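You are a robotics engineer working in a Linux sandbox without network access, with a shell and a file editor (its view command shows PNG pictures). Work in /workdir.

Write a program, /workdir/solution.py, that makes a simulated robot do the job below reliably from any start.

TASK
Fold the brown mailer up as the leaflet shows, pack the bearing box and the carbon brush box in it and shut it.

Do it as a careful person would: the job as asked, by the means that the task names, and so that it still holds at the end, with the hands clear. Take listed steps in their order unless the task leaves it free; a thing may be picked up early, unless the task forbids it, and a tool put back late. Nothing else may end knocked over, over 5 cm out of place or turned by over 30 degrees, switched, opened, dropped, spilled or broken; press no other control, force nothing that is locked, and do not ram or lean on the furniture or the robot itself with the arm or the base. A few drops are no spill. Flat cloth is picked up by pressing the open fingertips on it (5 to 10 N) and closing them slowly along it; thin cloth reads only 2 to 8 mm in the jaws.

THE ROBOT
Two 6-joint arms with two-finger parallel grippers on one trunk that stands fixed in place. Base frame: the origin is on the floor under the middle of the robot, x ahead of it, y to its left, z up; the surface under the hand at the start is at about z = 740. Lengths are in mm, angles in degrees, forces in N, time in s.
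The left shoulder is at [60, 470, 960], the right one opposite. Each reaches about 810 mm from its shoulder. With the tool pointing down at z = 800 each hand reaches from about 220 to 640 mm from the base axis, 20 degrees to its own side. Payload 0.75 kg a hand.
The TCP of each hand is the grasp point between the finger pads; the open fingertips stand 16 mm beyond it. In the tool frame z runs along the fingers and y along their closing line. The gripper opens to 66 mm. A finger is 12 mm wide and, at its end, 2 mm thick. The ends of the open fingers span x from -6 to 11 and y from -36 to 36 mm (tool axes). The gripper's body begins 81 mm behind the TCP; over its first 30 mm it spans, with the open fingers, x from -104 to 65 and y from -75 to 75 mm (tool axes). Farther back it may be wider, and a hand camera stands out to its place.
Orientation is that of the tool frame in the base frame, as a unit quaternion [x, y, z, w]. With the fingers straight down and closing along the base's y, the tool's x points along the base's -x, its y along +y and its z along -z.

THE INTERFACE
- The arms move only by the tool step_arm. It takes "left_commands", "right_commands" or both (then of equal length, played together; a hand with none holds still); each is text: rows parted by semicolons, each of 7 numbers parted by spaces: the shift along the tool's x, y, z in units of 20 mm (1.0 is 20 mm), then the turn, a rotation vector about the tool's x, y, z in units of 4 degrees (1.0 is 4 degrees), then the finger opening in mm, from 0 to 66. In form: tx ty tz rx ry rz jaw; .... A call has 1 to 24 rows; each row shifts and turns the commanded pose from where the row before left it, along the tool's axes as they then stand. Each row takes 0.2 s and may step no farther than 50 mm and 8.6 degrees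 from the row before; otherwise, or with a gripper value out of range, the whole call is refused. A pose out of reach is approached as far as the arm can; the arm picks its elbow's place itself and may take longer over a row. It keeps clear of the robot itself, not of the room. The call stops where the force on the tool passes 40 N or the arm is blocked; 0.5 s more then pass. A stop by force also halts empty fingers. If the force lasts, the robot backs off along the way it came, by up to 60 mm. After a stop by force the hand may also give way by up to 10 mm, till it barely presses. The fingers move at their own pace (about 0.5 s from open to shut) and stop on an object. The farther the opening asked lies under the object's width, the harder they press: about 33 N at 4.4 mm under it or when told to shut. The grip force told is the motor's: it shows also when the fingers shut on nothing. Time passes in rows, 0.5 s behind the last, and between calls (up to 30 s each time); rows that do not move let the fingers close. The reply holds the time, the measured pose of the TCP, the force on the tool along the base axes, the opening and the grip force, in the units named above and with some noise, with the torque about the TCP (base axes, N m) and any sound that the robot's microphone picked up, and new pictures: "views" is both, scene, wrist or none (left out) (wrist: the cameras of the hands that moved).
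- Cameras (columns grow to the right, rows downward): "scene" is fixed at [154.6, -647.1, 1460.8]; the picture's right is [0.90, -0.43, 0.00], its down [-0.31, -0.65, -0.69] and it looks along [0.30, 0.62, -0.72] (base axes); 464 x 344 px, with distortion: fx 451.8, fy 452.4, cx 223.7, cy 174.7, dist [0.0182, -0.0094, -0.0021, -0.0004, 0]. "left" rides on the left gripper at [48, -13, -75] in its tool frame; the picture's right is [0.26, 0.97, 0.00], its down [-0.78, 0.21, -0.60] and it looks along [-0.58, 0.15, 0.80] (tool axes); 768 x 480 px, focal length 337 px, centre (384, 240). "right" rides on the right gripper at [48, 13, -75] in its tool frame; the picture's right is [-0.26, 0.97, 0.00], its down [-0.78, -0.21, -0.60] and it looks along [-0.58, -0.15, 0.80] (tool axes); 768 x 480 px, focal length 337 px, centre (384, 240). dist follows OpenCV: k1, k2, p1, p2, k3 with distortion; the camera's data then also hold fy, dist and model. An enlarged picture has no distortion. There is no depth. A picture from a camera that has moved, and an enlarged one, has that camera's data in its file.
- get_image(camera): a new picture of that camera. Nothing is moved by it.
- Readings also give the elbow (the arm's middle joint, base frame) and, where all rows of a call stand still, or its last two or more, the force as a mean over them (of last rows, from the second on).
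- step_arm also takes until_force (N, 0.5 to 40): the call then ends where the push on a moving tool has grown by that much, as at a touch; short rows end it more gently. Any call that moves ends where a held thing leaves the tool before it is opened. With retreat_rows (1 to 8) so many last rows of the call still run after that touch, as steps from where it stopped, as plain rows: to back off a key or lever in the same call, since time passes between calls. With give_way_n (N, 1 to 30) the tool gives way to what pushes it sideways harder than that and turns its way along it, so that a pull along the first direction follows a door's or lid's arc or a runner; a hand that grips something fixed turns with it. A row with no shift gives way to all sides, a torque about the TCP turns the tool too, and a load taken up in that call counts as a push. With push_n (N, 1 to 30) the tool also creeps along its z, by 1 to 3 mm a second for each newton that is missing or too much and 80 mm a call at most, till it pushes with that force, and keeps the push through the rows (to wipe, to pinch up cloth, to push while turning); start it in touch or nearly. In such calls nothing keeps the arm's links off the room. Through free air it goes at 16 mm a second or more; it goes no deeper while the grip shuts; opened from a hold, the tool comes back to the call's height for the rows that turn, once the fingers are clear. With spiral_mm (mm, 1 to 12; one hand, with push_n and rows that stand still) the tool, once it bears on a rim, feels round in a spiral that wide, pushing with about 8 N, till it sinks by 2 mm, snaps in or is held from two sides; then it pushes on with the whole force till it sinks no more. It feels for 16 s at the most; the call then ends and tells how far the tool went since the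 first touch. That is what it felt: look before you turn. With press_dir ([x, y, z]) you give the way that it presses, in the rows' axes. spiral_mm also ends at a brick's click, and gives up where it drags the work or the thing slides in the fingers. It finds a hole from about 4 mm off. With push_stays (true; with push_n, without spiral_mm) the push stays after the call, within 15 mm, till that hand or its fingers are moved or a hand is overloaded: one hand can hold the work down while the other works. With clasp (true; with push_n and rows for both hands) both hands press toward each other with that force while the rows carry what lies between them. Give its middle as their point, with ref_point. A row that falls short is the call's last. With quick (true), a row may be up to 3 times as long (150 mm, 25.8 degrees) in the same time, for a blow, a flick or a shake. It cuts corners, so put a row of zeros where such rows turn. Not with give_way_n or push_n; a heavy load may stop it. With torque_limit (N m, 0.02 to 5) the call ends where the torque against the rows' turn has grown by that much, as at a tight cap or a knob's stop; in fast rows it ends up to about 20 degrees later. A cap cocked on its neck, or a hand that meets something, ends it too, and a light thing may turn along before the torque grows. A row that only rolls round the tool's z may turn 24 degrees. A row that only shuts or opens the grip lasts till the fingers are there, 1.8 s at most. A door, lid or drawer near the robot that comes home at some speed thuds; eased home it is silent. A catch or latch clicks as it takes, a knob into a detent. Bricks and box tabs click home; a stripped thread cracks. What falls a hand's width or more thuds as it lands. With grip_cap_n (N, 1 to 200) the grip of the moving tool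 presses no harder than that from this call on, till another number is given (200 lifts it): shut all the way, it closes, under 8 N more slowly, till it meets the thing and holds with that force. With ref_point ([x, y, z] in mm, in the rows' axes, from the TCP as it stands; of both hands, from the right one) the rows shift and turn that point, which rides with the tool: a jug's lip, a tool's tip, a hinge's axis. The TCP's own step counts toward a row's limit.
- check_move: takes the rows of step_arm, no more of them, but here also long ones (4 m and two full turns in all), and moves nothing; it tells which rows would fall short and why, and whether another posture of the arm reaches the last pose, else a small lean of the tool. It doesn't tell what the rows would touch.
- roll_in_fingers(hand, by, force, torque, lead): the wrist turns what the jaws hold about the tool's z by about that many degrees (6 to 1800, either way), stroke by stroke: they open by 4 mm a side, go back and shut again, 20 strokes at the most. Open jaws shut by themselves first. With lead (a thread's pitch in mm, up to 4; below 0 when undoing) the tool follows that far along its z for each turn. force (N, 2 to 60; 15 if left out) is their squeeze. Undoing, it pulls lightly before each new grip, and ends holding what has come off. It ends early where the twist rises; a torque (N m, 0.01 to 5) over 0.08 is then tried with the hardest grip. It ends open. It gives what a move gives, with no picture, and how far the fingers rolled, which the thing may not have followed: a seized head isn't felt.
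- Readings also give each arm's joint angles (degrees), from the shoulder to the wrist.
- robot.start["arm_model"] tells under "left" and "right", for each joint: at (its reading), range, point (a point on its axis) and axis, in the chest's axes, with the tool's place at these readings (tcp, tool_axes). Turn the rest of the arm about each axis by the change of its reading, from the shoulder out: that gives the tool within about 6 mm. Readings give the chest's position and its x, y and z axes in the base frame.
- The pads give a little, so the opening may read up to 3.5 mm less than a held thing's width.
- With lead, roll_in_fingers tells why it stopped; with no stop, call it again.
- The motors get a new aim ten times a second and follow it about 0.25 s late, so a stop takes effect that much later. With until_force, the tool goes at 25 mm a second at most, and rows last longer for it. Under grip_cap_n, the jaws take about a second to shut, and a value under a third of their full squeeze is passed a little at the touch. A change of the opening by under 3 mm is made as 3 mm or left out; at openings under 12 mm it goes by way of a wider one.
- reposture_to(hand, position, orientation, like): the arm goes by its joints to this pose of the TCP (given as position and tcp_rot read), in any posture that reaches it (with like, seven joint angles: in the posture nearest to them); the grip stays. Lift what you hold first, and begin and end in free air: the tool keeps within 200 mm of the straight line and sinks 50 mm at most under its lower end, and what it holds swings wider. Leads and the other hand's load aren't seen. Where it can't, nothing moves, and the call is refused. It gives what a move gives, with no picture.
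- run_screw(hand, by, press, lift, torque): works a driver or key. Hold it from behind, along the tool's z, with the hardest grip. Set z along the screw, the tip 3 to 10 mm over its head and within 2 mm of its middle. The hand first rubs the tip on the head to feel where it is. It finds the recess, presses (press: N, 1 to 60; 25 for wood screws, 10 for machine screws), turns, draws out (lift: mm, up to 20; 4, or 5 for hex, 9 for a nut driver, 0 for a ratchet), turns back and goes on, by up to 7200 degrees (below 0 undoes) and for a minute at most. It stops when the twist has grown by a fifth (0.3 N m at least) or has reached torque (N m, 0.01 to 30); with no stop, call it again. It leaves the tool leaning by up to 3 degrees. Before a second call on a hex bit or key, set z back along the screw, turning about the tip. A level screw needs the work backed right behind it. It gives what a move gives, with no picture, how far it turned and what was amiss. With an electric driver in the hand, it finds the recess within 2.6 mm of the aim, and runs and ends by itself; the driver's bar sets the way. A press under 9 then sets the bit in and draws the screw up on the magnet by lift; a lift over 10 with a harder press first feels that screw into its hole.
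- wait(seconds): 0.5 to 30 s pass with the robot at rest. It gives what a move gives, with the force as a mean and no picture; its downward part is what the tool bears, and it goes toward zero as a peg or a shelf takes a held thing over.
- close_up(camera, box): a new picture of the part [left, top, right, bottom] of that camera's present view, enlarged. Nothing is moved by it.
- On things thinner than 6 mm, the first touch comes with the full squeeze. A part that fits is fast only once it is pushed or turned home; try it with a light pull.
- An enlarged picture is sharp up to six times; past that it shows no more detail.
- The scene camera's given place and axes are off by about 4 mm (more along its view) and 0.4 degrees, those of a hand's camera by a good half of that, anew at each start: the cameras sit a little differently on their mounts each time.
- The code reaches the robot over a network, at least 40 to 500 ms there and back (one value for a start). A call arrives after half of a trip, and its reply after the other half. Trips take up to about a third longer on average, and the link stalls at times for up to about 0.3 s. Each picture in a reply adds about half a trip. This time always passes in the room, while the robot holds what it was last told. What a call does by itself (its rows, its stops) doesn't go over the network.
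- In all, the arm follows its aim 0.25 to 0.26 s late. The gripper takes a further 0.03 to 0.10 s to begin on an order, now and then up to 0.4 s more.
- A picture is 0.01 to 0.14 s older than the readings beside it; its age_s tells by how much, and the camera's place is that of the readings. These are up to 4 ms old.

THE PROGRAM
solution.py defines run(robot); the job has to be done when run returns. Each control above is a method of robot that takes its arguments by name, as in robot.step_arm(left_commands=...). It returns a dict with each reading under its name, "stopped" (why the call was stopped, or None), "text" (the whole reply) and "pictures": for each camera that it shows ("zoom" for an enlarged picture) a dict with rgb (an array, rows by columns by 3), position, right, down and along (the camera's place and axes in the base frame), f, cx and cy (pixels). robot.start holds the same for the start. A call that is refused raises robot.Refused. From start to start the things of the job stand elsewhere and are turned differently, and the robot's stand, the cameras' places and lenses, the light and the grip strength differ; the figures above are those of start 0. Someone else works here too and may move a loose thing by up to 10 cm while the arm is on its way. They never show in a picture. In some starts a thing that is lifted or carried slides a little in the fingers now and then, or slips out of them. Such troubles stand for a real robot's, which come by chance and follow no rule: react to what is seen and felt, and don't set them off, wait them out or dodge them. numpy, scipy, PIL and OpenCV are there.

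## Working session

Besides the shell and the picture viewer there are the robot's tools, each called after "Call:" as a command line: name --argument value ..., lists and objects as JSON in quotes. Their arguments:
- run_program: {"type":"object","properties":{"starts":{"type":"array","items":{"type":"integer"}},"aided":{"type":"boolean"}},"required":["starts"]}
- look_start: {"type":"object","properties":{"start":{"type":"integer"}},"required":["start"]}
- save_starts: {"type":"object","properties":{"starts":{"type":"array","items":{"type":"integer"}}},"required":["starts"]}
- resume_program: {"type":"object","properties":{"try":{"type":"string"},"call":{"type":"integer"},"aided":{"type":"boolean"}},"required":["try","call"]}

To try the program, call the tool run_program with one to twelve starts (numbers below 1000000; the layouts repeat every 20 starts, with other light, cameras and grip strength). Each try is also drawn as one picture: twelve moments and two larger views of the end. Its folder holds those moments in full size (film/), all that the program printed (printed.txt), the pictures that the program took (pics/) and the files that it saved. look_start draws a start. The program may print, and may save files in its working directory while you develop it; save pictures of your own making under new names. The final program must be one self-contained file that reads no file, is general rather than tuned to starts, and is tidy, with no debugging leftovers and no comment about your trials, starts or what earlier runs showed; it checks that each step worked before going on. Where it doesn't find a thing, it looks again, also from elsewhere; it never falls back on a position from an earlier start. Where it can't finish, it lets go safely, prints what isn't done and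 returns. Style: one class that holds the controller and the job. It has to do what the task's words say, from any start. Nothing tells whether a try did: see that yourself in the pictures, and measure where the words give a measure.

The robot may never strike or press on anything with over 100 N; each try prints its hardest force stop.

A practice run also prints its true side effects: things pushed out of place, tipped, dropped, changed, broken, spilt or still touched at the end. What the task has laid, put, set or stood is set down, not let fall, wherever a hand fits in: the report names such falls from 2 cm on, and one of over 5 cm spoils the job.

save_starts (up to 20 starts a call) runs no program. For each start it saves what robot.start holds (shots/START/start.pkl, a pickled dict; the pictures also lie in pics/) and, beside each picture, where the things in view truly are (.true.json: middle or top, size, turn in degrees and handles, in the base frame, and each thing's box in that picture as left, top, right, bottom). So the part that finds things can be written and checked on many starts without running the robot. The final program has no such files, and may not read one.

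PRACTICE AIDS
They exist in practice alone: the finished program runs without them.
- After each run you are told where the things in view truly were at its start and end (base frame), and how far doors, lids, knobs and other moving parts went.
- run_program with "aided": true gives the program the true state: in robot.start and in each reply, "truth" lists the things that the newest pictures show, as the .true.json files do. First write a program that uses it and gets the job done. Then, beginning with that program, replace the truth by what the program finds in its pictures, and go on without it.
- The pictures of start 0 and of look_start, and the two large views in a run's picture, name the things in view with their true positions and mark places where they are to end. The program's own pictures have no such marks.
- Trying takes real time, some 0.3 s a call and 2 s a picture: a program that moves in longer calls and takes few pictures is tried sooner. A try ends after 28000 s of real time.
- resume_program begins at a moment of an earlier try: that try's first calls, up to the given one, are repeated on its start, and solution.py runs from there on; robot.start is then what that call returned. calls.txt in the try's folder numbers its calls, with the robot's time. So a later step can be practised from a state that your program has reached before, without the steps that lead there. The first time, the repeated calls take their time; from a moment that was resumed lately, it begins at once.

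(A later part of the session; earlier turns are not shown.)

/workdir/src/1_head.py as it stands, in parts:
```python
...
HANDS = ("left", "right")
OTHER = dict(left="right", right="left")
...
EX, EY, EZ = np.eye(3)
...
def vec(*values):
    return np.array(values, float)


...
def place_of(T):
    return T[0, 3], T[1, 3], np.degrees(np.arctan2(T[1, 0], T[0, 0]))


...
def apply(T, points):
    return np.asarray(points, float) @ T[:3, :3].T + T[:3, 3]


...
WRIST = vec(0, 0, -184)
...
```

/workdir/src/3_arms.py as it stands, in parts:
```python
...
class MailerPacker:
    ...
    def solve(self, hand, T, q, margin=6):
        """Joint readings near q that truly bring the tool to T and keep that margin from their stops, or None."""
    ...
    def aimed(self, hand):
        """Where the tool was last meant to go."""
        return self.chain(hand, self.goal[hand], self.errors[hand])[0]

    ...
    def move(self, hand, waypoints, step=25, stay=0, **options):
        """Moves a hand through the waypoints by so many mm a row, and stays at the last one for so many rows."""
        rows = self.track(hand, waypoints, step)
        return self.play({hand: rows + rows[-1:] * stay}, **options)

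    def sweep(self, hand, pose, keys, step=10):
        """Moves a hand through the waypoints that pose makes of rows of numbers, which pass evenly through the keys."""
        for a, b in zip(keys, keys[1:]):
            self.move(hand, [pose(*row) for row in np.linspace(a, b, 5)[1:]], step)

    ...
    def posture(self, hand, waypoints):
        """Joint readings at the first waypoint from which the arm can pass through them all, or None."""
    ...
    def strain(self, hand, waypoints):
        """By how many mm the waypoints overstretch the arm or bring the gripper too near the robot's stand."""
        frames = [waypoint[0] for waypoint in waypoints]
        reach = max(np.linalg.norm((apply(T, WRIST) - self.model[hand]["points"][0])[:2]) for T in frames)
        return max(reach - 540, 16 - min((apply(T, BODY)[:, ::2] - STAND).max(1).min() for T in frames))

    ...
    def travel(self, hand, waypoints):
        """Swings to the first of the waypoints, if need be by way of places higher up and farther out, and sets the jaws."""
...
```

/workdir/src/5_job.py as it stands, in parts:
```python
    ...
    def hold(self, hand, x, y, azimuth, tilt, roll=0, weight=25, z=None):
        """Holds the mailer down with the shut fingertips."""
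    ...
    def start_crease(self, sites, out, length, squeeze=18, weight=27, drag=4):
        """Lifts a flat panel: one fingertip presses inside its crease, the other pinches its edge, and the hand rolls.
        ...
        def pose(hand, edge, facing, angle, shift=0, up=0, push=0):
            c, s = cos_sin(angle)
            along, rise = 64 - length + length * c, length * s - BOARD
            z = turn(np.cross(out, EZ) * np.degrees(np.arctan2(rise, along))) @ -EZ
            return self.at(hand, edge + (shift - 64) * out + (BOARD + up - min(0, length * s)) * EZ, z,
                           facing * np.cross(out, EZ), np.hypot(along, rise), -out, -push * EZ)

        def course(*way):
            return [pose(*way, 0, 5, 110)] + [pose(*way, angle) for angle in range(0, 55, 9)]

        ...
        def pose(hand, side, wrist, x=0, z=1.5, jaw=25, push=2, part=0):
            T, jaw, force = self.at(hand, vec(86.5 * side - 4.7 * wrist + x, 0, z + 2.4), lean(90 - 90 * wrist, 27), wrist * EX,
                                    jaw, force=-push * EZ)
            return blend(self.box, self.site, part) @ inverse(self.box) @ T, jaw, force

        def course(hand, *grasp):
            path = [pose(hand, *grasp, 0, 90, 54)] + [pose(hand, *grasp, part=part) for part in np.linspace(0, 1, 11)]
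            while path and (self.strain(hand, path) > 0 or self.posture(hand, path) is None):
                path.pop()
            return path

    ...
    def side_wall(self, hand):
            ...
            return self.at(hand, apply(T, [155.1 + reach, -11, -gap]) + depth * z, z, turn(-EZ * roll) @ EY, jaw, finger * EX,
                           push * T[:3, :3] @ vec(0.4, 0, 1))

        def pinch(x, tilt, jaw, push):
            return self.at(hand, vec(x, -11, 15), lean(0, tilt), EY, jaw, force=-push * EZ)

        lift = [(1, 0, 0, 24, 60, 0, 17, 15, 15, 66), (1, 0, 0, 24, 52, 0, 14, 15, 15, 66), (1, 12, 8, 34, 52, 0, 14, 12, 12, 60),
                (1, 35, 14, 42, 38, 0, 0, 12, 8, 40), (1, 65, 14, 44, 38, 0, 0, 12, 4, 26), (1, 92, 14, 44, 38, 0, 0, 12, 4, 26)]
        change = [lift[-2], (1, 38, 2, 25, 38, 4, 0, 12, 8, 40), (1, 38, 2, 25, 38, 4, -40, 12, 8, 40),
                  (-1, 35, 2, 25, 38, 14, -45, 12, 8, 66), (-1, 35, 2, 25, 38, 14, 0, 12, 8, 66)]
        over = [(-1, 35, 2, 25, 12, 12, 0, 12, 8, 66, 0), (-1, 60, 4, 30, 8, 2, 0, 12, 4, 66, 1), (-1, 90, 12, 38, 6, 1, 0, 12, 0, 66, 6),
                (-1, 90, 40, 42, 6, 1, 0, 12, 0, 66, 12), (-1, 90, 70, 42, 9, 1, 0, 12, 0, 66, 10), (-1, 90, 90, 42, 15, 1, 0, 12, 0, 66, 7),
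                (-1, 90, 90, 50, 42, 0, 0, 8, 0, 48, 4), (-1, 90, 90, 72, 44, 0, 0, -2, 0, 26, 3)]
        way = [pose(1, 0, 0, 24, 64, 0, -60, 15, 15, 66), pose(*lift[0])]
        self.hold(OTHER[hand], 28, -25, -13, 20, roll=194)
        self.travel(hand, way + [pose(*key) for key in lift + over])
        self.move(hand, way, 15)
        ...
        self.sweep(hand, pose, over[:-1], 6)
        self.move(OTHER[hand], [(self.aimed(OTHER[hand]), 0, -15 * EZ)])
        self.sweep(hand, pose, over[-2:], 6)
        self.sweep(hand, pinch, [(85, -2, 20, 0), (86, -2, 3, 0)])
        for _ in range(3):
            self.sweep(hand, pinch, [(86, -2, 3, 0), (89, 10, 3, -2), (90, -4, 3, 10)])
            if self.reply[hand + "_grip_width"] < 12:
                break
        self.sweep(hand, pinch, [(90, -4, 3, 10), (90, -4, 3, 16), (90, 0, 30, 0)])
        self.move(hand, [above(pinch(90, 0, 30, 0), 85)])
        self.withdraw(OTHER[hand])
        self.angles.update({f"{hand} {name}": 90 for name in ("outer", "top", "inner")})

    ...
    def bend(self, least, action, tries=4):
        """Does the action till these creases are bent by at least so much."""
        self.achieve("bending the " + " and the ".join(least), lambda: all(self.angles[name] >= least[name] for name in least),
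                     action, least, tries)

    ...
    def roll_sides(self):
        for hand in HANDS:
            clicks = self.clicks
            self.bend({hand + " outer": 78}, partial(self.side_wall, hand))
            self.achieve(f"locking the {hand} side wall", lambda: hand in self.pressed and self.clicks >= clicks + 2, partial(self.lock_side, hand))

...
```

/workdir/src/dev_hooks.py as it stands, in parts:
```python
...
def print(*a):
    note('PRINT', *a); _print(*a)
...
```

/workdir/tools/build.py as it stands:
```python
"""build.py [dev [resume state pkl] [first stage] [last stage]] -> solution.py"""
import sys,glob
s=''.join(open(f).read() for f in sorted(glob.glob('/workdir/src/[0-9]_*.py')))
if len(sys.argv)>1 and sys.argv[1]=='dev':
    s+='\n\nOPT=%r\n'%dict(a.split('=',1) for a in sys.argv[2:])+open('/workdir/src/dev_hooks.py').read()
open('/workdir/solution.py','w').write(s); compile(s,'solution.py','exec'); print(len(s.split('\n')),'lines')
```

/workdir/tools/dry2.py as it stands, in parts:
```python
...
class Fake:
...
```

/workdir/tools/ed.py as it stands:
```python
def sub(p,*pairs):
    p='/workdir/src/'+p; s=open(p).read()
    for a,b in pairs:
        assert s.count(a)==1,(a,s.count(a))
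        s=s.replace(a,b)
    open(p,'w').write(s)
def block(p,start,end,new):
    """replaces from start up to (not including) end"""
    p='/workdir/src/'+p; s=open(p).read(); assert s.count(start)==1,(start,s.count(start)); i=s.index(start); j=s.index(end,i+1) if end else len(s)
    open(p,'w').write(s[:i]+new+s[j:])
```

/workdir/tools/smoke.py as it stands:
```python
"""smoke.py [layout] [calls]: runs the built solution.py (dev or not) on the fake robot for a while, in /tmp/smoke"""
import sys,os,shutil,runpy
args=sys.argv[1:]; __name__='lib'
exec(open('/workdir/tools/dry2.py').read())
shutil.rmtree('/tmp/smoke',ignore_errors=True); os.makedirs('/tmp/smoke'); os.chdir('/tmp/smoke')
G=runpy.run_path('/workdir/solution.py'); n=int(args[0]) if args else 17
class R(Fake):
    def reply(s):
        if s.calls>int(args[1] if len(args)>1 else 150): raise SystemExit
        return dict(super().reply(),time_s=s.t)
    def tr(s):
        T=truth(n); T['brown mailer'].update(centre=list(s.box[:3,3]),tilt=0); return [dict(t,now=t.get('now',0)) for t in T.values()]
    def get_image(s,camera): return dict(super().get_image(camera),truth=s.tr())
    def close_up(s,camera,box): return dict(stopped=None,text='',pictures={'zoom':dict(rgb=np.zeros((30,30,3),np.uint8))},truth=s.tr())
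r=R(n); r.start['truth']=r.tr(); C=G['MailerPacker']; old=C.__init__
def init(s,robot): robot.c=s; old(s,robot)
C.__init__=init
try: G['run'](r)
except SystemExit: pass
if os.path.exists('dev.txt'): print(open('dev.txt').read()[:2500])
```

```bash
cd /workdir && cat > /tmp/e.py <<'EOF'
exec(open('tools/ed.py').read())
block('5_job.py','''        change = [lift[-2]''','''        self.sweep(hand, pinch, [(90, -4, 3, 10), (90, -4, 3, 16)''','''        change = [lift[-2], (1, 38, 2, 25, 38, 4, 0, 12, 8, 40), (1, 38, 2, 25, 38, 4, -40, 12, 8, 40)]
        behind = [(-1, 35, 2, 25, 38, 14, depth, 12, 8, 66) for depth in (-45, 0)]
        over = [(-1, 35, 2, 25, 12, 12, 0, 12, 8, 66, 0), (-1, 60, 4, 30, 8, 2, 0, 12, 4, 66, 1), (-1, 90, 12, 38, 6, 1, 0, 12, 0, 66, 6),
                (-1, 90, 40, 42, 6, 1, 0, 12, 0, 66, 12), (-1, 90, 70, 42, 6, 1, 0, 12, 0, 66, 12), (-1, 90, 95, 42, 11, 1, 0, 12, 0, 66, 9),
                (-1, 90, 90, 50, 42, 0, 0, 8, 0, 48, 4), (-1, 90, 90, 72, 44, 0, 0, -2, 0, 26, 3)]
        flat, clicks = self.seen[hand + " outer"] < 35, self.clicks
        way = [pose(*key) for key in ([(1, 0, 0, 24, 64, 0, -60, 15, 15, 66), lift[0]] if flat else behind)]
        self.hold(OTHER[hand], 28, -25, -13, 20, roll=194)
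        self.travel(hand, way + [pose(*key) for key in lift + over])
        self.move(hand, way, 15)
        if flat:
            self.sweep(hand, pose, lift)
            self.move(hand, [pose(*key) for key in change + behind], 15)
        self.move(hand, [pose(*over[0])], 15)
        self.sweep(hand, pose, over[:-1], 6)
        self.move(OTHER[hand], [(self.aimed(OTHER[hand]), 0, -15 * EZ)])
        self.sweep(hand, pose, over[-2:], 6)
        self.sweep(hand, pinch, [(85, -2, 20, 0), (86, -2, 3, 0)])
        for _ in range(3):
            self.sweep(hand, pinch, [(86, -2, 3, 0), (89, 10, 3, -2), (90, -4, 3, 10)])
            if self.clicks >= clicks + 2:
                break
''')
sub('5_job.py',('''self.bend({hand + " outer": 78}, partial''','''self.bend({hand + " outer": 78, hand + " top": 50, hand + " inner": 50}, partial'''))
EOF
python3 /tmp/e.py && python3 tools/build.py && cat tools/dry2.py | head -70
```

```text
1399 lines
"""dry2.py layouts... : runs src with a fake robot that does as told and renders plain pictures"""
import sys,glob,pickle,time,json,os
sys.path[:0]=['/workdir/tools']
exec(''.join(open(f).read() for f in sorted(glob.glob('/workdir/src/[0-9]_*.py'))))
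from scipy.spatial import cKDTree
np.set_printoptions(suppress=True,precision=1,linewidth=200)
def truth(s):
    T={}
    for f in glob.glob(f'/workdir/shots/{s}/pics/*.true.json'):
        j=json.load(open(f))
        for t in (j if isinstance(j,list) else j.get('things',j)): T[t['name']]=t
    return T
DENSE=np.array([(x,y,z) for b in BLOCKS[1:] for x in np.linspace(*b[:2],6) for y in np.linspace(*b[2:4],7) for z in np.linspace(*b[4:],5)]+[(5,0,16),(5,0,0)])
class Fake:
    class Refused(Exception): pass
    def __init__(s,n):
        s.start=pickle.load(open(f'/workdir/shots/{n}/start.pkl','rb')); T=truth(n); t=T['brown mailer']; s.rng=np.random.default_rng(n)
        s.box=on_bench(*t['centre'][:2],t['yaw']); s.angles={}; s.t=0; s.calls=0; s.pics=0
        s.goods={k:on_bench(*T[k]['centre'][:2],T[k]['yaw']+90) for k in GOODS}
        s.err={h:ARM_SPREAD*s.rng.normal(size=20)*.7 for h in HANDS}; s.held=None; s.shorts=[340,430,240,240,440,330,285,365,440,330,240,380,440,285,245,335,350,440,450,340][n]
    def reply(s):
        c=s.c; r=dict(stopped=None,text=''); s.calls+=1
        for h in HANDS:
            T=c.chain(h,c.goal[h])[0]; j=c.jaw[h]
            w=j+4 if j>20 and j<66 else j
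            if j==25: w=34
            if j==0 and s.held: w=GOODS[s.held][0]['size'][0]
            r.update({h+'_position':T[:3,3],h+'_tcp_rot':to_quaternion(T[:3,:3]),h+'_joint angles':np.insert(c.goal[h],2,0),h+'_force':-c.force[h],h+'_grip_width':w,h+'_finger_force':8})
        return r
    def step_arm(s,**a):
        for h in HANDS:
            if h+'_commands' in a:
                R=np.array([r.split() for r in a[h+'_commands'].split(';')],float); assert len(R)<=24 and np.linalg.norm(R[:,:3],axis=1).max()<2.5 and np.linalg.norm(R[:,3:6],axis=1).max()<2.15 and 0<=R[:,6].min() and R[:,6].max()<=66,R
        s.t+=.2*len(R)+.8; return s.reply()
    def reposture_to(s,**a): json.dumps(a); s.t+=3.5; return s.reply()
    def wait(s,seconds): s.t+=seconds+.3; return s.reply()
    def get_image(s,camera):
        s.pics+=1; s.t+=.4; c=s.c; v=dict(f=337,cx=384,cy=240,eye=c.eye(camera,c.goal[camera],s.err[camera]),rgb=np.full((480,768,3),140,np.float32))
        def put(shape,F,col):
            m=cv2.resize(shadow(v,shape,F,2).astype(np.float32),(768,480),interpolation=cv2.INTER_AREA)[...,None]; v['rgb']=v['rgb']*(1-m)+m*np.float32(col)
        put(small_box(270,300,10,''),on_bench(430,s.shorts+150,0)[None],(70,90,130)); put(small_box(500,300,.1,''),on_bench(450,s.shorts-730-150,0)[None],(90,125,100))
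        put(MAILER,s.box@np.array(list(fold(s.angles).values())),(170,140,105))
        for k,T in s.goods.items():
            w,l,h=GOODS[k][0]['size']; put(GOODS[k][0],T[None],(50,80,170) if k[0]=='b' else (220,120,50)); put(small_box(w-14,l-14,.1,''),(T@frame(p=h*EZ))[None],(200,200,200))
        return dict(stopped=None,text='',pictures={camera:dict(f=337,cx=384,cy=240,rgb=v['rgb'].astype(np.uint8))})
POSES=[]
class Dry(MailerPacker):
    worst={}; quiet=False; spent=0
    def arm(s,h):
        T,_,J=s.chain(h,s.goal[h],s.errors[h]); f=unit(J[4]-J[2]); a=unit(np.cross(f,EZ)); b=np.cross(f,a)
        return np.r_[apply(T,DENSE),[J[4]-f*t+38*(a*np.cos(k)+b*np.sin(k)) for t in range(0,240,30) for k in np.arange(0,6.28,.78)]]
    def order(s,h,q,f):
        t=time.process_time(); w=s.worst
        w['q5']=min(w.get('q5',99),abs(q[4])); w['strain']=max(w.get('strain',-99),s.strain(h,[(s.chain(h,q,s.errors[h])[0],)])); s.spent+=time.process_time()-t
        return super().order(h,q,f)
    def call(s,name,**a):
        t=time.process_time(); w=s.worst
        if name!='get_image': w['apart']=min(w.get('apart',999),cKDTree(s.arm('left')).query(s.arm('right'))[0].min())
        if name=='step_arm':
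            for h in HANDS:
                if h+'_commands' in a and s.aimed(h)[2,3]<900: POSES.append((s.op,h,s.goal[h]))
        r=super().call(name,**a); s.spent+=time.process_time()-t; return r
    def swing(s,h,q):
        t=time.process_time(); ob=s.obstacles(h); m=np.min([s.room(h,v,ob) for v in np.linspace(s.goal[h],q,12)[1:-1]],0); s.worst['swing']=min(s.worst.get('swing',99),m[1:].min()); s.spent+=time.process_time()-t
        super().swing(h,q)
    def carry(s,name,target):
        s.robot.held=name; super().carry(name,target); s.robot.held=None; s.robot.goods[name]=s.to_true(target); s.note+=f' {name[:4]}->{np.array(place_of(target)).round()}'
    def to_true(s,T): return on_bench(*place_of(s.W@T))@frame(p=EZ*(T[2,3]-TABLE))
    def calibrate(s):
        super().calibrate(); s.W=s.robot.box@inverse(s.box)
```

```bash
cd /workdir && sed -n 70,140p tools/dry2.py; export OMP_NUM_THREADS=1; (time python3 tools/dry2.py 5 13 > /tmp/d1.txt 2>&1) 2>&1 | grep real & (python3 tools/dry2.py 1 9 > /tmp/d2.txt 2>&1); wait; tail -n 30 /tmp/d1.txt | cut -c1-200;  tail -n 5 /tmp/d2.txt | cut -c1-200
```

```text
        super().calibrate(); s.W=s.robot.box@inverse(s.box)
    def look(s,worked=()):
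        ears={n:a for n,a in s.angles.items() if 'ear' in n}; super().look(worked); s.angles.update(ears); s.seen.update(ears)
    def choose_sites(s): super().choose_sites(); s.note=s.lead
    def lock_side(s,h): super().lock_side(h); s.clicks+=2
    def attempt(s,action,worked=()):
        s.op=getattr(action,'func',action).__name__; s.worst.clear(); s.note=''; t0=s.robot.t
        def act():
            action()
            if s.op=='start_crease': s.robot.angles.update({n:23 for n in worked})
            else: s.robot.angles.update({n:a for n,a in s.angles.items() if a!=s.seen[n]})
            if s.op in('drag','shift'): s.robot.box=s.to_true(s.box)
        super().attempt(act,worked)
        bad={n:round(a-s.robot.angles.get(n,0)) for n,a in s.angles.items() if abs(a-s.robot.angles.get(n,0))>4}
        w={k:int(v) for k,v in s.worst.items()}
        if not s.quiet or w.get('q5',99)<10 or w.get('strain',0)>12 or w.get('apart',99)<(2 if s.op=='side_wall' else 14) or w.get('swing',99)<10 or bad or s.note or s.op=='drag':
            print(f' {s.op} {list(worked)[:1]} {s.robot.t-t0:.0f}s',w,np.array(place_of(s.box)).round(),bad or '',s.note)
if __name__=='__main__':
    for n in sys.argv[1:]:
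        r=Fake(int(n)); c=r.c=Dry(r); c.spent=0; c.quiet=len(sys.argv)>2; t=time.process_time(); print('layout',n,np.array(place_of(r.box)).round()); c.run()
        print(f' sim {r.t:.0f}s calls {r.calls} pics {r.pics} cpu {time.process_time()-t-c.spent:.0f}')
    pickle.dump(POSES,open('/tmp/poses.pkl','wb'))
real	0m52.160s
 side_wall ['right outer'] 88s {'swing': 32, 'q5': 27, 'strain': -46, 'apart': 2} [385. -10. -88.] {'left top': 10, 'right top': 9} 
 lock_side [] 20s {'swing': 35, 'q5': 56, 'strain': -54, 'apart': 242} [385. -10. -88.] {'left top': 10, 'right top': 11, 'right inner': -5} 
 <lambda> [] 40s {'swing': 46, 'q5': 26, 'strain': -5, 'apart': 180} [385. -10. -88.] {'left top': 10, 'right top': 11, 'right inner': -5}  bear->[387.  17. -88.]
 <lambda> [] 36s {'swing': 41, 'q5': 49, 'strain': -29, 'apart': 189} [385. -10. -88.] {'left top': 10, 'right top': 11, 'right inner': -5}  carb->[390. -44. -88.]
 tuck ['tuck'] 71s {'swing': 40, 'q5': 45, 'strain': -11, 'apart': 42} [385. -10. -88.] {'left top': 10, 'right top': 11, 'right inner': -5} 
 wing ['right wing'] 58s {'swing': 21, 'q5': 45, 'strain': -11, 'apart': 29} [385. -10. -88.] {'left top': 10, 'right top': 11, 'right inner': -5} 
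 wing ['left wing'] 62s {'swing': 34, 'q5': 42, 'strain': -13, 'apart': 29} [385. -10. -88.] {'left top': 10, 'right top': 11, 'right inner': -5} 
 shut ['lid'] 70s {'swing': 24, 'q5': 28, 'strain': -6, 'apart': 22} [385. -10. -88.] {'left top': 10, 'right top': 11, 'right inner': -5} 
The mailer is folded, packed and shut.
 sim 1376s calls 672 pics 109 cpu 16
layout 13 [ 361. -115.   -3.]
 calibrate [] 120s {'swing': 54, 'q5': 38, 'strain': 21, 'apart': 70} [ 360. -114.   -3.]  
 choose_sites [] 28s {'swing': 99, 'q5': 46, 'strain': -82, 'apart': 316} [ 360. -115.   -3.]  right
 make_room [] 37s {'swing': 43, 'q5': 28, 'strain': -75, 'apart': 439} [ 360. -115.   -3.]   bear->[510. 240. -90.]
 make_room [] 37s {'swing': 99, 'q5': 18, 'strain': -60, 'apart': 391} [ 360. -115.   -3.]   carb->[ 420. -390.  -90.]
 drag [] 32s {'swing': 78, 'q5': 35, 'strain': 0, 'apart': 139} [364. -21. -81.]  
 drag [] 27s {'swing': 77, 'q5': 18, 'strain': -71, 'apart': 245} [365. -10. -90.]  
 drag [] 27s {'swing': 67, 'q5': 25, 'strain': -45, 'apart': 234} [ 388.  -30. -102.]  
 side_wall ['left outer'] 85s {'swing': 20, 'q5': 29, 'strain': -32, 'apart': 2} [385. -10. -88.] {'left top': 9} 
 lock_side [] 27s {'swing': 23, 'q5': 56, 'strain': -41, 'apart': 239} [385. -10. -88.] {'left top': 9} 
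 side_wall ['right outer'] 88s {'swing': 31, 'q5': 27, 'strain': -46, 'apart': 2} [385. -10. -88.] {'left top': 9, 'right top': 10} 
 lock_side [] 20s {'swing': 35, 'q5': 56, 'strain': -54, 'apart': 241} [385. -10. -88.] {'left top': 9, 'right top': 10, 'right inner': -4} 
 <lambda> [] 40s {'swing': 45, 'q5': 35, 'strain': -5, 'apart': 180} [385. -10. -88.] {'left top': 9, 'right top': 10, 'right inner': -4}  bear->[387.  17. -88.]
 <lambda> [] 36s {'swing': 41, 'q5': 49, 'strain': -29, 'apart': 189} [385. -10. -88.] {'left top': 9, 'right top': 10, 'right inner': -4}  carb->[390. -44. -88.]
 tuck ['tuck'] 71s {'swing': 41, 'q5': 45, 'strain': -11, 'apart': 42} [385. -10. -88.] {'left top': 9, 'right top': 10, 'right inner': -4} 
 wing ['right wing'] 58s {'swing': 21, 'q5': 45, 'strain': -11, 'apart': 29} [385. -10. -88.] {'left top': 9, 'right top': 10, 'right inner': -4} 
 wing ['left wing'] 62s {'swing': 34, 'q5': 42, 'strain': -13, 'apart': 29} [385. -10. -88.] {'left top': 9, 'right top': 10, 'right inner': -4} 
 shut ['lid'] 70s {'swing': 24, 'q5': 28, 'strain': -6, 'apart': 22} [385. -10. -88.] {'left top': 9, 'right top': 10, 'right inner': -4} 
The mailer is folded, packed and shut.
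 sim 1447s calls 706 pics 117 cpu 18
 start_crease ['back'] 50s {'swing': 68, 'q5': 5, 'strain': 36, 'apart': 51} [353. -63. -18.]  
Trouble: the right hand can't reach [282.  32. 878.]
 start_crease ['back'] 50s {'swing': 68, 'q5': 5, 'strain': 36, 'apart': 51} [353. -63. -18.]  
Stopped, as bending the back didn't work. Not done: starting the creases, raising the front and back walls, turning the ears in, rolling the side walls over, packing the two boxes, shutting the lid.
 sim 515s calls 289 pics 48 cpu 7
```

```bash
cd /workdir && grep -v "left top" /tmp/d1.txt | head -12 | cut -c1-160; grep -v "left top" /tmp/d2.txt | head -20 | cut -c1-160; grep -A3 start_crease runs/070_start9/dev.txt | head -12 | cut -c1-200
```

```text
layout 5 [391. -26. -36.]
 choose_sites [] 28s {'swing': 99, 'q5': 54, 'strain': -82, 'apart': 316} [392. -23. -36.]  right
 make_room [] 37s {'swing': 99, 'q5': 19, 'strain': -18, 'apart': 402} [392. -23. -36.]   carb->[ 360. -300.  -90.]
 drag [] 30s {'swing': 77, 'q5': 8, 'strain': -21, 'apart': 224} [365. -10. -90.]  
 drag [] 27s {'swing': 68, 'q5': 25, 'strain': -45, 'apart': 234} [ 388.  -30. -102.]  
The mailer is folded, packed and shut.
 sim 1376s calls 672 pics 109 cpu 16
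layout 13 [ 361. -115.   -3.]
 calibrate [] 120s {'swing': 54, 'q5': 38, 'strain': 21, 'apart': 70} [ 360. -114.   -3.]  
 choose_sites [] 28s {'swing': 99, 'q5': 46, 'strain': -82, 'apart': 316} [ 360. -115.   -3.]  right
 make_room [] 37s {'swing': 43, 'q5': 28, 'strain': -75, 'apart': 439} [ 360. -115.   -3.]   bear->[510. 240. -90.]
 make_room [] 37s {'swing': 99, 'q5': 18, 'strain': -60, 'apart': 391} [ 360. -115.   -3.]   carb->[ 420. -390.  -90.]
layout 1 [ 355.   30. -120.]
 choose_sites [] 28s {'swing': 99, 'q5': 43, 'strain': -82, 'apart': 316} [ 358.   30. -120.]  left
 make_room [] 37s {'swing': 99, 'q5': 16, 'strain': -60, 'apart': 431} [ 358.   30. -120.]   bear->[420. 390. -90.]
 drag [] 27s {'swing': 84, 'q5': 26, 'strain': -56, 'apart': 230} [365.  10. -90.]  
 drag [] 27s {'swing': 80, 'q5': 19, 'strain': -82, 'apart': 248} [388.  30. -78.]  
The mailer is folded, packed and shut.
 sim 1338s calls 662 pics 109 cpu 16
layout 9 [353. -64. -18.]
 calibrate [] 116s {'swing': 56, 'q5': 43, 'strain': 14, 'apart': 71} [353. -63. -18.]  
Trouble: the right hand can't reach [282.  32. 878.]
 start_crease ['back'] 50s {'swing': 68, 'q5': 5, 'strain': 36, 'apart': 51} [353. -63. -18.]  
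Trouble: the right hand can't reach [282.  32. 878.]
 start_crease ['back'] 50s {'swing': 68, 'q5': 5, 'strain': 36, 'apart': 51} [353. -63. -18.]  
Trouble: the right hand can't reach [282.  32. 878.]
 start_crease ['back'] 50s {'swing': 68, 'q5': 5, 'strain': 36, 'apart': 51} [353. -63. -18.]  
Trouble: the right hand can't reach [282.  32. 878.]
 start_crease ['back'] 50s {'swing': 68, 'q5': 5, 'strain': 36, 'apart': 51} [353. -63. -18.]  
Trouble: the right hand can't reach [282.  32. 878.]
 start_crease ['back'] 50s {'swing': 68, 'q5': 5, 'strain': 36, 'apart': 51} [353. -63. -18.]  
Trouble: the right hand can't reach [282.  32. 878.]
[77] start_crease B try0
   100 out of reach, approached as far as the arm can: row 3 (row 3: the arm can't take that pose from this posture; short by 11.0 mm and 1.0 degrees)
PRINT Trouble: a move was out of reach
  look 109 t147 (347,-87,-19) off(-0.5,-1.3,-0.1) B15/16
--
[211] start_crease li try0
  look 241 t340 (362,-11,-91) off(1.1,-0.4,0.1) li23/22
[241] start_crease ri try0
  look 271 t383 (359,-10,-88) off(0.3,-0.7,0.3) ri23/21
[271] drag try0
  look 290 t411 (387,-31,-103) off(0.3,-1.1,-0.1) B28/?
[290] start_crease F try0
```

```bash
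cd /workdir && cat > /tmp/w9.py <<'EOF'
import sys
sys.argv=['x']
src=open('/workdir/tools/dry2.py').read().split("if __name__")[0]
exec(src)
class Stop(Exception): pass
class W(Dry):
    def best_way(s,ways,course):
        out=[]
        for way in sorted(ways,key=lambda way:s.strain(way[0],course(*way)))[:4]:
            C=course(*way); q=s.posture(way[0],C); qs=[]
            if q is not None:
                for w in C: q=s.solve(way[0],w[0],q); qs.append(q)
            fr=[w[0] for w in C]
            reach=max(np.linalg.norm((apply(T, WRIST) - s.model[way[0]]["points"][0])[:2]) for T in fr)
            out.append(f"{way[0][0]}{way[1][0]:+.0f}f{way[2]:+d} st{s.strain(way[0],C):.0f} R{reach:.0f} "+(f"q5>{np.abs(np.array(qs)[:,4]).min():.0f}" if qs else 'NO'))
        print('  ',' | '.join(out)); raise Stop
for n in range(20):
    r=Fake(n); c=r.c=W(r); c.spent=0; c.box=r.box; print(n,np.array(place_of(r.box)).round(),end='')
    try: c.start_crease(list(product(HANDS, (vec(102, 108.3, 0), vec(-102, 108.3, 0)))), EY, 52)
    except Stop: pass
EOF
OMP_NUM_THREADS=1 python3 /tmp/w9.py
```

```text
0 [357. -37. -59.]   l+102f+1 st-37 R498 q5>54 | l+102f-1 st-14 R488 NO | r+102f-1 st39 R579 NO | r+102f+1 st41 R581 q5>12
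1 [ 355.   30. -120.]   r+102f+1 st-37 R493 q5>53 | r+102f-1 st-14 R483 NO | l+102f-1 st40 R580 NO | l+102f+1 st42 R582 q5>13
2 [ 340. -144. -105.]   r+102f+1 st-45 R401 q5>28 | r+102f-1 st-34 R394 NO | r-102f-1 st18 R558 NO | r-102f+1 st27 R567 q5>53
3 [ 400. -139.  -92.]   r+102f-1 st-59 R481 NO | r+102f+1 st-54 R486 q5>23 | r-102f-1 st67 R607 NO | r-102f+1 st75 R615 NO
4 [352.  74. -85.]   l+102f-1 st-73 R467 NO | l+102f+1 st-66 R474 q5>31 | r+102f-1 st53 R593 NO | r+102f+1 st60 R600 NO
5 [391. -26. -36.]   l+102f+1 st-1 R539 q5>51 | l+102f-1 st4 R530 q5>49 | r-102f-1 st111 R651 NO | r-102f+1 st112 R652 NO
6 [355. -75.   0.]   r-102f-1 st1 R524 q5>18 | r-102f+1 st23 R521 NO | r+102f+1 st84 R624 NO | r+102f-1 st90 R630 NO
7 [359. -31. -83.]   r+102f-1 st-11 R529 NO | r+102f+1 st-5 R535 q5>28 | l+102f-1 st-3 R537 NO | l+102f+1 st5 R545 q5>45
8 [344. 108. -94.]   l+102f-1 st-77 R463 NO | l+102f+1 st-72 R468 q5>23 | r+102f-1 st52 R592 NO | l-102f-1 st53 R593 NO
9 [353. -64. -18.]   r-102f+1 st29 R569 NO | r-102f-1 st30 R570 q5>8 | l+102f-1 st52 R592 NO | l+102f+1 st58 R598 NO
10 [ 342. -133.  -92.]   r+102f+1 st-73 R439 q5>23 | r+102f-1 st-73 R433 NO | r-102f-1 st32 R572 NO | r-102f+1 st40 R580 q5>47
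11 [352. -30. -73.]   l+102f-1 st-32 R508 NO | l+102f+1 st-23 R517 q5>50 | r+102f-1 st8 R548 NO | r+102f+1 st13 R553 q5>22
12 [344.  71. -79.]   l+102f+1 st-57 R456 q5>34 | l+102f-1 st-53 R448 NO | r+102f-1 st60 R600 NO | r+102f+1 st66 R606 NO
13 [ 361. -115.   -3.]   r-102f-1 st-4 R497 q5>17 | r-102f+1 st23 R493 NO | r+102f+1 st57 R597 NO | r+102f-1 st63 R603 NO
14 [ 346. -102.  -85.]   r+102f-1 st-70 R470 NO | r+102f+1 st-65 R475 q5>23 | l+102f-1 st47 R587 NO | l+102f+1 st55 R595 NO
15 [341. -11. -90.]   r+102f-1 st-28 R512 NO | r+102f+1 st-21 R519 q5>35 | l+102f-1 st-13 R527 NO | l+102f+1 st-6 R534 q5>38
16 [341. -44. -72.]   l+102f-1 st-25 R509 NO | l+102f+1 st-22 R518 q5>52 | r+102f-1 st-7 R533 NO | r+102f+1 st-3 R537 q5>20
17 [345.  23. -87.]   l+102f-1 st-41 R499 NO | l+102f+1 st-34 R506 q5>36 | r+102f-1 st6 R546 NO | r+102f+1 st13 R553 q5>37
18 [348. 139. -93.]   l+102f-1 st-88 R447 NO | l+102f+1 st-87 R452 q5>20 | l-102f-1 st32 R572 NO | l-102f+1 st39 R579 q5>42
19 [344.  12. -86.]   l+102f-1 st-36 R504 NO | l+102f+1 st-29 R511 q5>37 | r+102f-1 st-0 R540 NO | r+102f+1 st6 R546 q5>35
```

```bash
cd /workdir && python3 tools/build.py dev && OMP_NUM_THREADS=1 python3 tools/smoke.py 17 100 2>&1 | tail -3
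```

```text
1503 lines
  look 104 t158 (348,23,-87) off(-0.1,-0.1,-0.0) B-0/-0
[104] start_crease B try1
```

Call:
run_program --starts '[30,31,32,33,34,35,36,37,38,39,1,8]' --aided true

```text
start 30: the program ran to its end; ended at 194 s after 157 calls; force stops 0; side effects: none; picture: runs/075_start30/film.png
truly, at the start (base frame, mm): brown mailer middle [342.0, -133.0, 741.0], turned -92.0 degrees; bearing box middle [445.0, 123.0, 749.0], turned -57.0 degrees; brown mailer inside top [346.0, -133.0, 743.0], turned -92.0 degrees; carbon brush box middle [337.0, -419.0, 748.0], turned -52.0 degrees; brown plug middle [386.0, -568.0, 770.0], turned -90.0 degrees; green plug middle [348.0, -568.0, 770.0], turned -90.0 degrees; blue plug middle [424.0, -568.0, 770.0], turned -90.0 degrees; black plug middle [310.0, -568.0, 770.0], turned -90.0 degrees; brown mailer left front ear middle [262.0, -16.0, 741.0], turned to -0.0 degrees (shut 90.0, open 0.0); brown mailer left outer wall middle [345.0, -12.0, 741.0], turned to -0.0 degrees (shut 90.0, open 0.0); brown mailer left wall top middle [346.0, 19.0, 741.0], turned to 0.0 degrees (shut 90.0, open 0.0); brown mailer left inner wall middle [347.0, 49.0, 741.0], turned to 0.0 degrees (shut 90.0, open 0.0); brown mailer front wall middle [258.0, -131.0, 741.0], turned to 0.0 degrees (shut 90.0, open 0.0); brown mailer right inner wall middle [337.0, -315.0, 741.0], turned to 0.0 degrees (shut 90.0, open 0.0); brown mailer left back ear middle [428.0, -21.0, 741.0], turned to 0.0 degrees (shut 90.0, open 0.0); brown mailer right wall top middle [338.0, -285.0, 741.0], turned to 0.0 degrees (shut 90.0, open 0.0)
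truly, at the end (base frame, mm): brown mailer middle [422.0, -248.0, 741.0], turned 149.0 degrees; bearing box middle [445.0, 123.0, 749.0], turned -57.0 degrees; brown mailer inside top [420.0, -252.0, 743.0], turned 149.0 degrees; carbon brush box middle [294.0, -438.0, 748.0], turned -72.0 degrees; brown mailer lid middle [339.0, -386.0, 777.0], turned to -1.0 degrees (shut 90.0, open 0.0); brown mailer right lid wing middle [251.0, -334.0, 778.0], turned to -0.1 degrees (shut 90.0, open 0.0); brown mailer tuck flap middle [301.0, -450.0, 802.0], turned to 0.0 degrees (shut 90.0, open 0.0); brown mailer back wall middle [380.0, -319.0, 751.0], turned to 19.5 degrees (shut 90.0, open 0.0); brown mailer right back ear middle [282.0, -259.0, 750.0], turned to 0.4 degrees (shut 90.0, open 0.0); brown mailer left lid wing middle [426.0, -439.0, 778.0], turned to 0.8 degrees (shut 90.0, open 0.0); brown mailer right outer wall middle [319.0, -186.0, 742.0], turned to 0.3 degrees (shut 90.0, open 0.0); brown mailer left back ear middle [479.0, -377.0, 750.0], turned to 0.6 degrees (shut 90.0, open 0.0); brown mailer right wall top middle [292.0, -170.0, 742.0], turned to 0.8 degrees (shut 90.0, open 0.0); brown mailer right inner wall middle [266.0, -154.0, 743.0], turned to 0.7 degrees (shut 90.0, open 0.0); brown mailer front wall middle [466.0, -177.0, 742.0], turned to 0.3 degrees (shut 90.0, open 0.0); brown mailer left outer wall middle [526.0, -311.0, 742.0], turned to 0.2 degrees (shut 90.0, open 0.0)
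truly, parts that move: brown mailer left front ear turns from 90 (shut) to 0 (open) degrees: -0 at the start, -0 to -0 on the way, -0 at the end; brown mailer left outer wall turns from 90 (shut) to 0 (open) degrees: -0 at the start, -0 to 0.2 on the way, 0.2 at the end; brown mailer left wall top turns from 90 (shut) to 0 (open) degrees: 0 at the start, 0 to 0 on the way, -0 at the end; brown mailer left inner wall turns from 90 (shut) to 0 (open) degrees: 0 at the start, 0 to 0 on the way, -0 at the end; brown mailer front wall turns from 90 (shut) to 0 (open) degrees: 0 at the start, 0 to 0.3 on the way, 0.3 at the end; brown mailer right inner wall turns from 90 (shut) to 0 (open) degrees: 0 at the start, 0 to 0.7 on the way, 0.7 at the end; brown mailer left back ear turns from 90 (shut) to 0 (open) degrees: 0 at the start, 0 to 0.6 on the way, 0.6 at the end; brown mailer right wall top turns from 90 (shut) to 0 (open) degrees: 0 at the start, 0 to 0.8 on the way, 0.8 at the end
Trouble: the mailer can't be made out
Trouble: the mailer can't be made out
Stopped, as the mailer is lost from sight. Not done: starting the creases, raising the front and back walls, turning the ears in, rolling the side walls over, packing the two boxes, shutting the lid.

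start 31: the program ran to its end; ended at 482 s after 398 calls; force stops 0; side effects: none; picture: runs/075_start31/film.png
truly, at the start (base frame, mm): brown mailer middle [352.0, -30.0, 741.0], turned -73.0 degrees; bearing box middle [464.0, 250.0, 749.0], turned 117.0 degrees; brown mailer inside top [355.0, -29.0, 743.0], turned -73.0 degrees; carbon brush box middle [446.0, -288.0, 748.0], turned 40.0 degrees; brown mailer left outer wall middle [316.0, 85.0, 741.0], turned to -0.0 degrees (shut 90.0, open 0.0); brown mailer left wall top middle [306.0, 115.0, 741.0], turned to 0.0 degrees (shut 90.0, open 0.0); brown mailer left back ear middle [396.0, 104.0, 741.0], turned to 0.0 degrees (shut 90.0, open 0.0); brown mailer left inner wall middle [297.0, 144.0, 741.0], turned to 0.0 degrees (shut 90.0, open 0.0); brown mailer left front ear middle [238.0, 55.0, 741.0], turned to -0.0 degrees (shut 90.0, open 0.0); brown mailer back wall middle [432.0, -5.0, 741.0], turned to -0.0 degrees (shut 90.0, open 0.0); brown mailer left lid wing middle [481.0, 117.0, 741.0], turned to 0.0 degrees (shut 90.0, open 0.0); brown mailer front wall middle [272.0, -55.0, 741.0], turned to 0.0 degrees (shut 90.0, open 0.0); brown mailer lid middle [511.0, 20.0, 741.0], turned to -0.0 degrees (shut 90.0, open 0.0); brown mailer right front ear middle [307.0, -164.0, 741.0], turned to -0.0 degrees (shut 90.0, open 0.0); brown mailer right back ear middle [465.0, -115.0, 741.0], turned to 0.0 degrees (shut 90.0, open 0.0); brown mailer right outer wall middle [388.0, -146.0, 741.0], turned to -0.0 degrees (shut 90.0, open 0.0)
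truly, at the end (base frame, mm): brown mailer middle [339.0, -37.0, 742.0], turned -68.0 degrees; bearing box middle [464.0, 250.0, 749.0], turned 117.0 degrees; brown mailer inside top [343.0, -35.0, 743.0], turned -68.0 degrees; carbon brush box middle [446.0, -288.0, 748.0], turned 40.0 degrees; brown mailer left lid wing middle [454.0, 120.0, 767.0], turned to 0.7 degrees (shut 90.0, open 0.0); brown mailer right inner wall middle [408.0, -206.0, 742.0], turned to -0.0 degrees (shut 90.0, open 0.0); brown mailer left back ear middle [372.0, 100.0, 747.0], turned to -0.4 degrees (shut 90.0, open 0.0); brown mailer left inner wall middle [271.0, 132.0, 742.0], turned to -0.0 degrees (shut 90.0, open 0.0); brown mailer right front ear middle [306.0, -174.0, 742.0], turned to 0.0 degrees (shut 90.0, open 0.0); brown mailer right wall top middle [397.0, -177.0, 742.0], turned to -0.0 degrees (shut 90.0, open 0.0); green plug middle [348.0, -468.0, 770.0], turned -90.0 degrees; black plug middle [310.0, -468.0, 770.0], turned -90.0 degrees; brown mailer left wall top middle [282.0, 104.0, 742.0], turned to 0.3 degrees (shut 90.0, open 0.0); brown plug middle [386.0, -468.0, 770.0], turned -90.0 degrees; brown mailer right outer wall middle [385.0, -149.0, 742.0], turned to 0.0 degrees (shut 90.0, open 0.0); brown mailer left outer wall middle [294.0, 75.0, 741.0], turned to -0.0 degrees (shut 90.0, open 0.0)
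truly, parts that move: brown mailer left outer wall turns from 90 (shut) to 0 (open) degrees: -0 at the start, -0 to 1.6 on the way, -0 at the end; brown mailer left wall top turns from 90 (shut) to 0 (open) degrees: 0 at the start, 0 to 0.3 on the way, 0.3 at the end; brown mailer left back ear turns from 90 (shut) to 0 (open) degrees: 0 at the start, -0.4 to 11.4 on the way, -0.4 at the end; brown mailer left inner wall turns from 90 (shut) to 0 (open) degrees: 0 at the start, 0 to 0 on the way, -0 at the end; brown mailer left front ear turns from 90 (shut) to 0 (open) degrees: -0 at the start, -0 to 1.5 on the way, 1.4 at the end; brown mailer back wall turns from 90 (shut) to 0 (open) degrees: -0 at the start, -0 to 48.3 on the way, 13.6 at the end; brown mailer left lid wing turns from 90 (shut) to 0 (open) degrees: 0 at the start, 0 to 0.7 on the way, 0.7 at the end; brown mailer front wall turns from 90 (shut) to 0 (open) degrees: 0 at the start, 0 to 0.1 on the way, 0.1 at the end
Trouble: the bearing box can't be found
Trouble: the bearing box can't be found
Trouble: the bearing box can't be found
Trouble: the bearing box can't be found
Trouble: the bearing box can't be found
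Stopped, as moving the bearing box aside didn't work. Not done: starting the creases, raising the front and back walls, turning the ears in, rolling the side walls over, packing the two boxes, shutting the lid.

start 32: the program ran to its end; ended at 1582 s after 1033 calls; force stops 0; side effects: none; picture: runs/075_start32/film.png
truly, at the start (base frame, mm): brown mailer middle [344.0, 71.0, 741.0], turned -79.0 degrees; bearing box middle [450.0, 339.0, 749.0], turned -111.0 degrees; brown mailer inside top [348.0, 72.0, 743.0], turned -79.0 degrees; carbon brush box middle [397.0, -240.0, 748.0], turned -171.0 degrees; brown mailer left back ear middle [404.0, 199.0, 741.0], turned to 0.0 degrees (shut 90.0, open 0.0); brown mailer left outer wall middle [322.0, 190.0, 741.0], turned to -0.0 degrees (shut 90.0, open 0.0); brown mailer left wall top middle [316.0, 220.0, 741.0], turned to 0.0 degrees (shut 90.0, open 0.0); brown mailer left inner wall middle [310.0, 250.0, 741.0], turned to 0.0 degrees (shut 90.0, open 0.0); brown mailer left lid wing middle [490.0, 203.0, 741.0], turned to 0.0 degrees (shut 90.0, open 0.0); brown mailer back wall middle [427.0, 87.0, 741.0], turned to -0.0 degrees (shut 90.0, open 0.0); brown mailer left front ear middle [242.0, 168.0, 741.0], turned to -0.0 degrees (shut 90.0, open 0.0); brown mailer right inner wall middle [378.0, -108.0, 741.0], turned to 0.0 degrees (shut 90.0, open 0.0); brown mailer right wall top middle [372.0, -78.0, 741.0], turned to 0.0 degrees (shut 90.0, open 0.0); brown mailer lid middle [508.0, 102.0, 741.0], turned to -0.0 degrees (shut 90.0, open 0.0); brown mailer right outer wall middle [367.0, -48.0, 741.0], turned to -0.0 degrees (shut 90.0, open 0.0); brown mailer front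 wall middle [262.0, 56.0, 741.0], turned to 0.0 degrees (shut 90.0, open 0.0)
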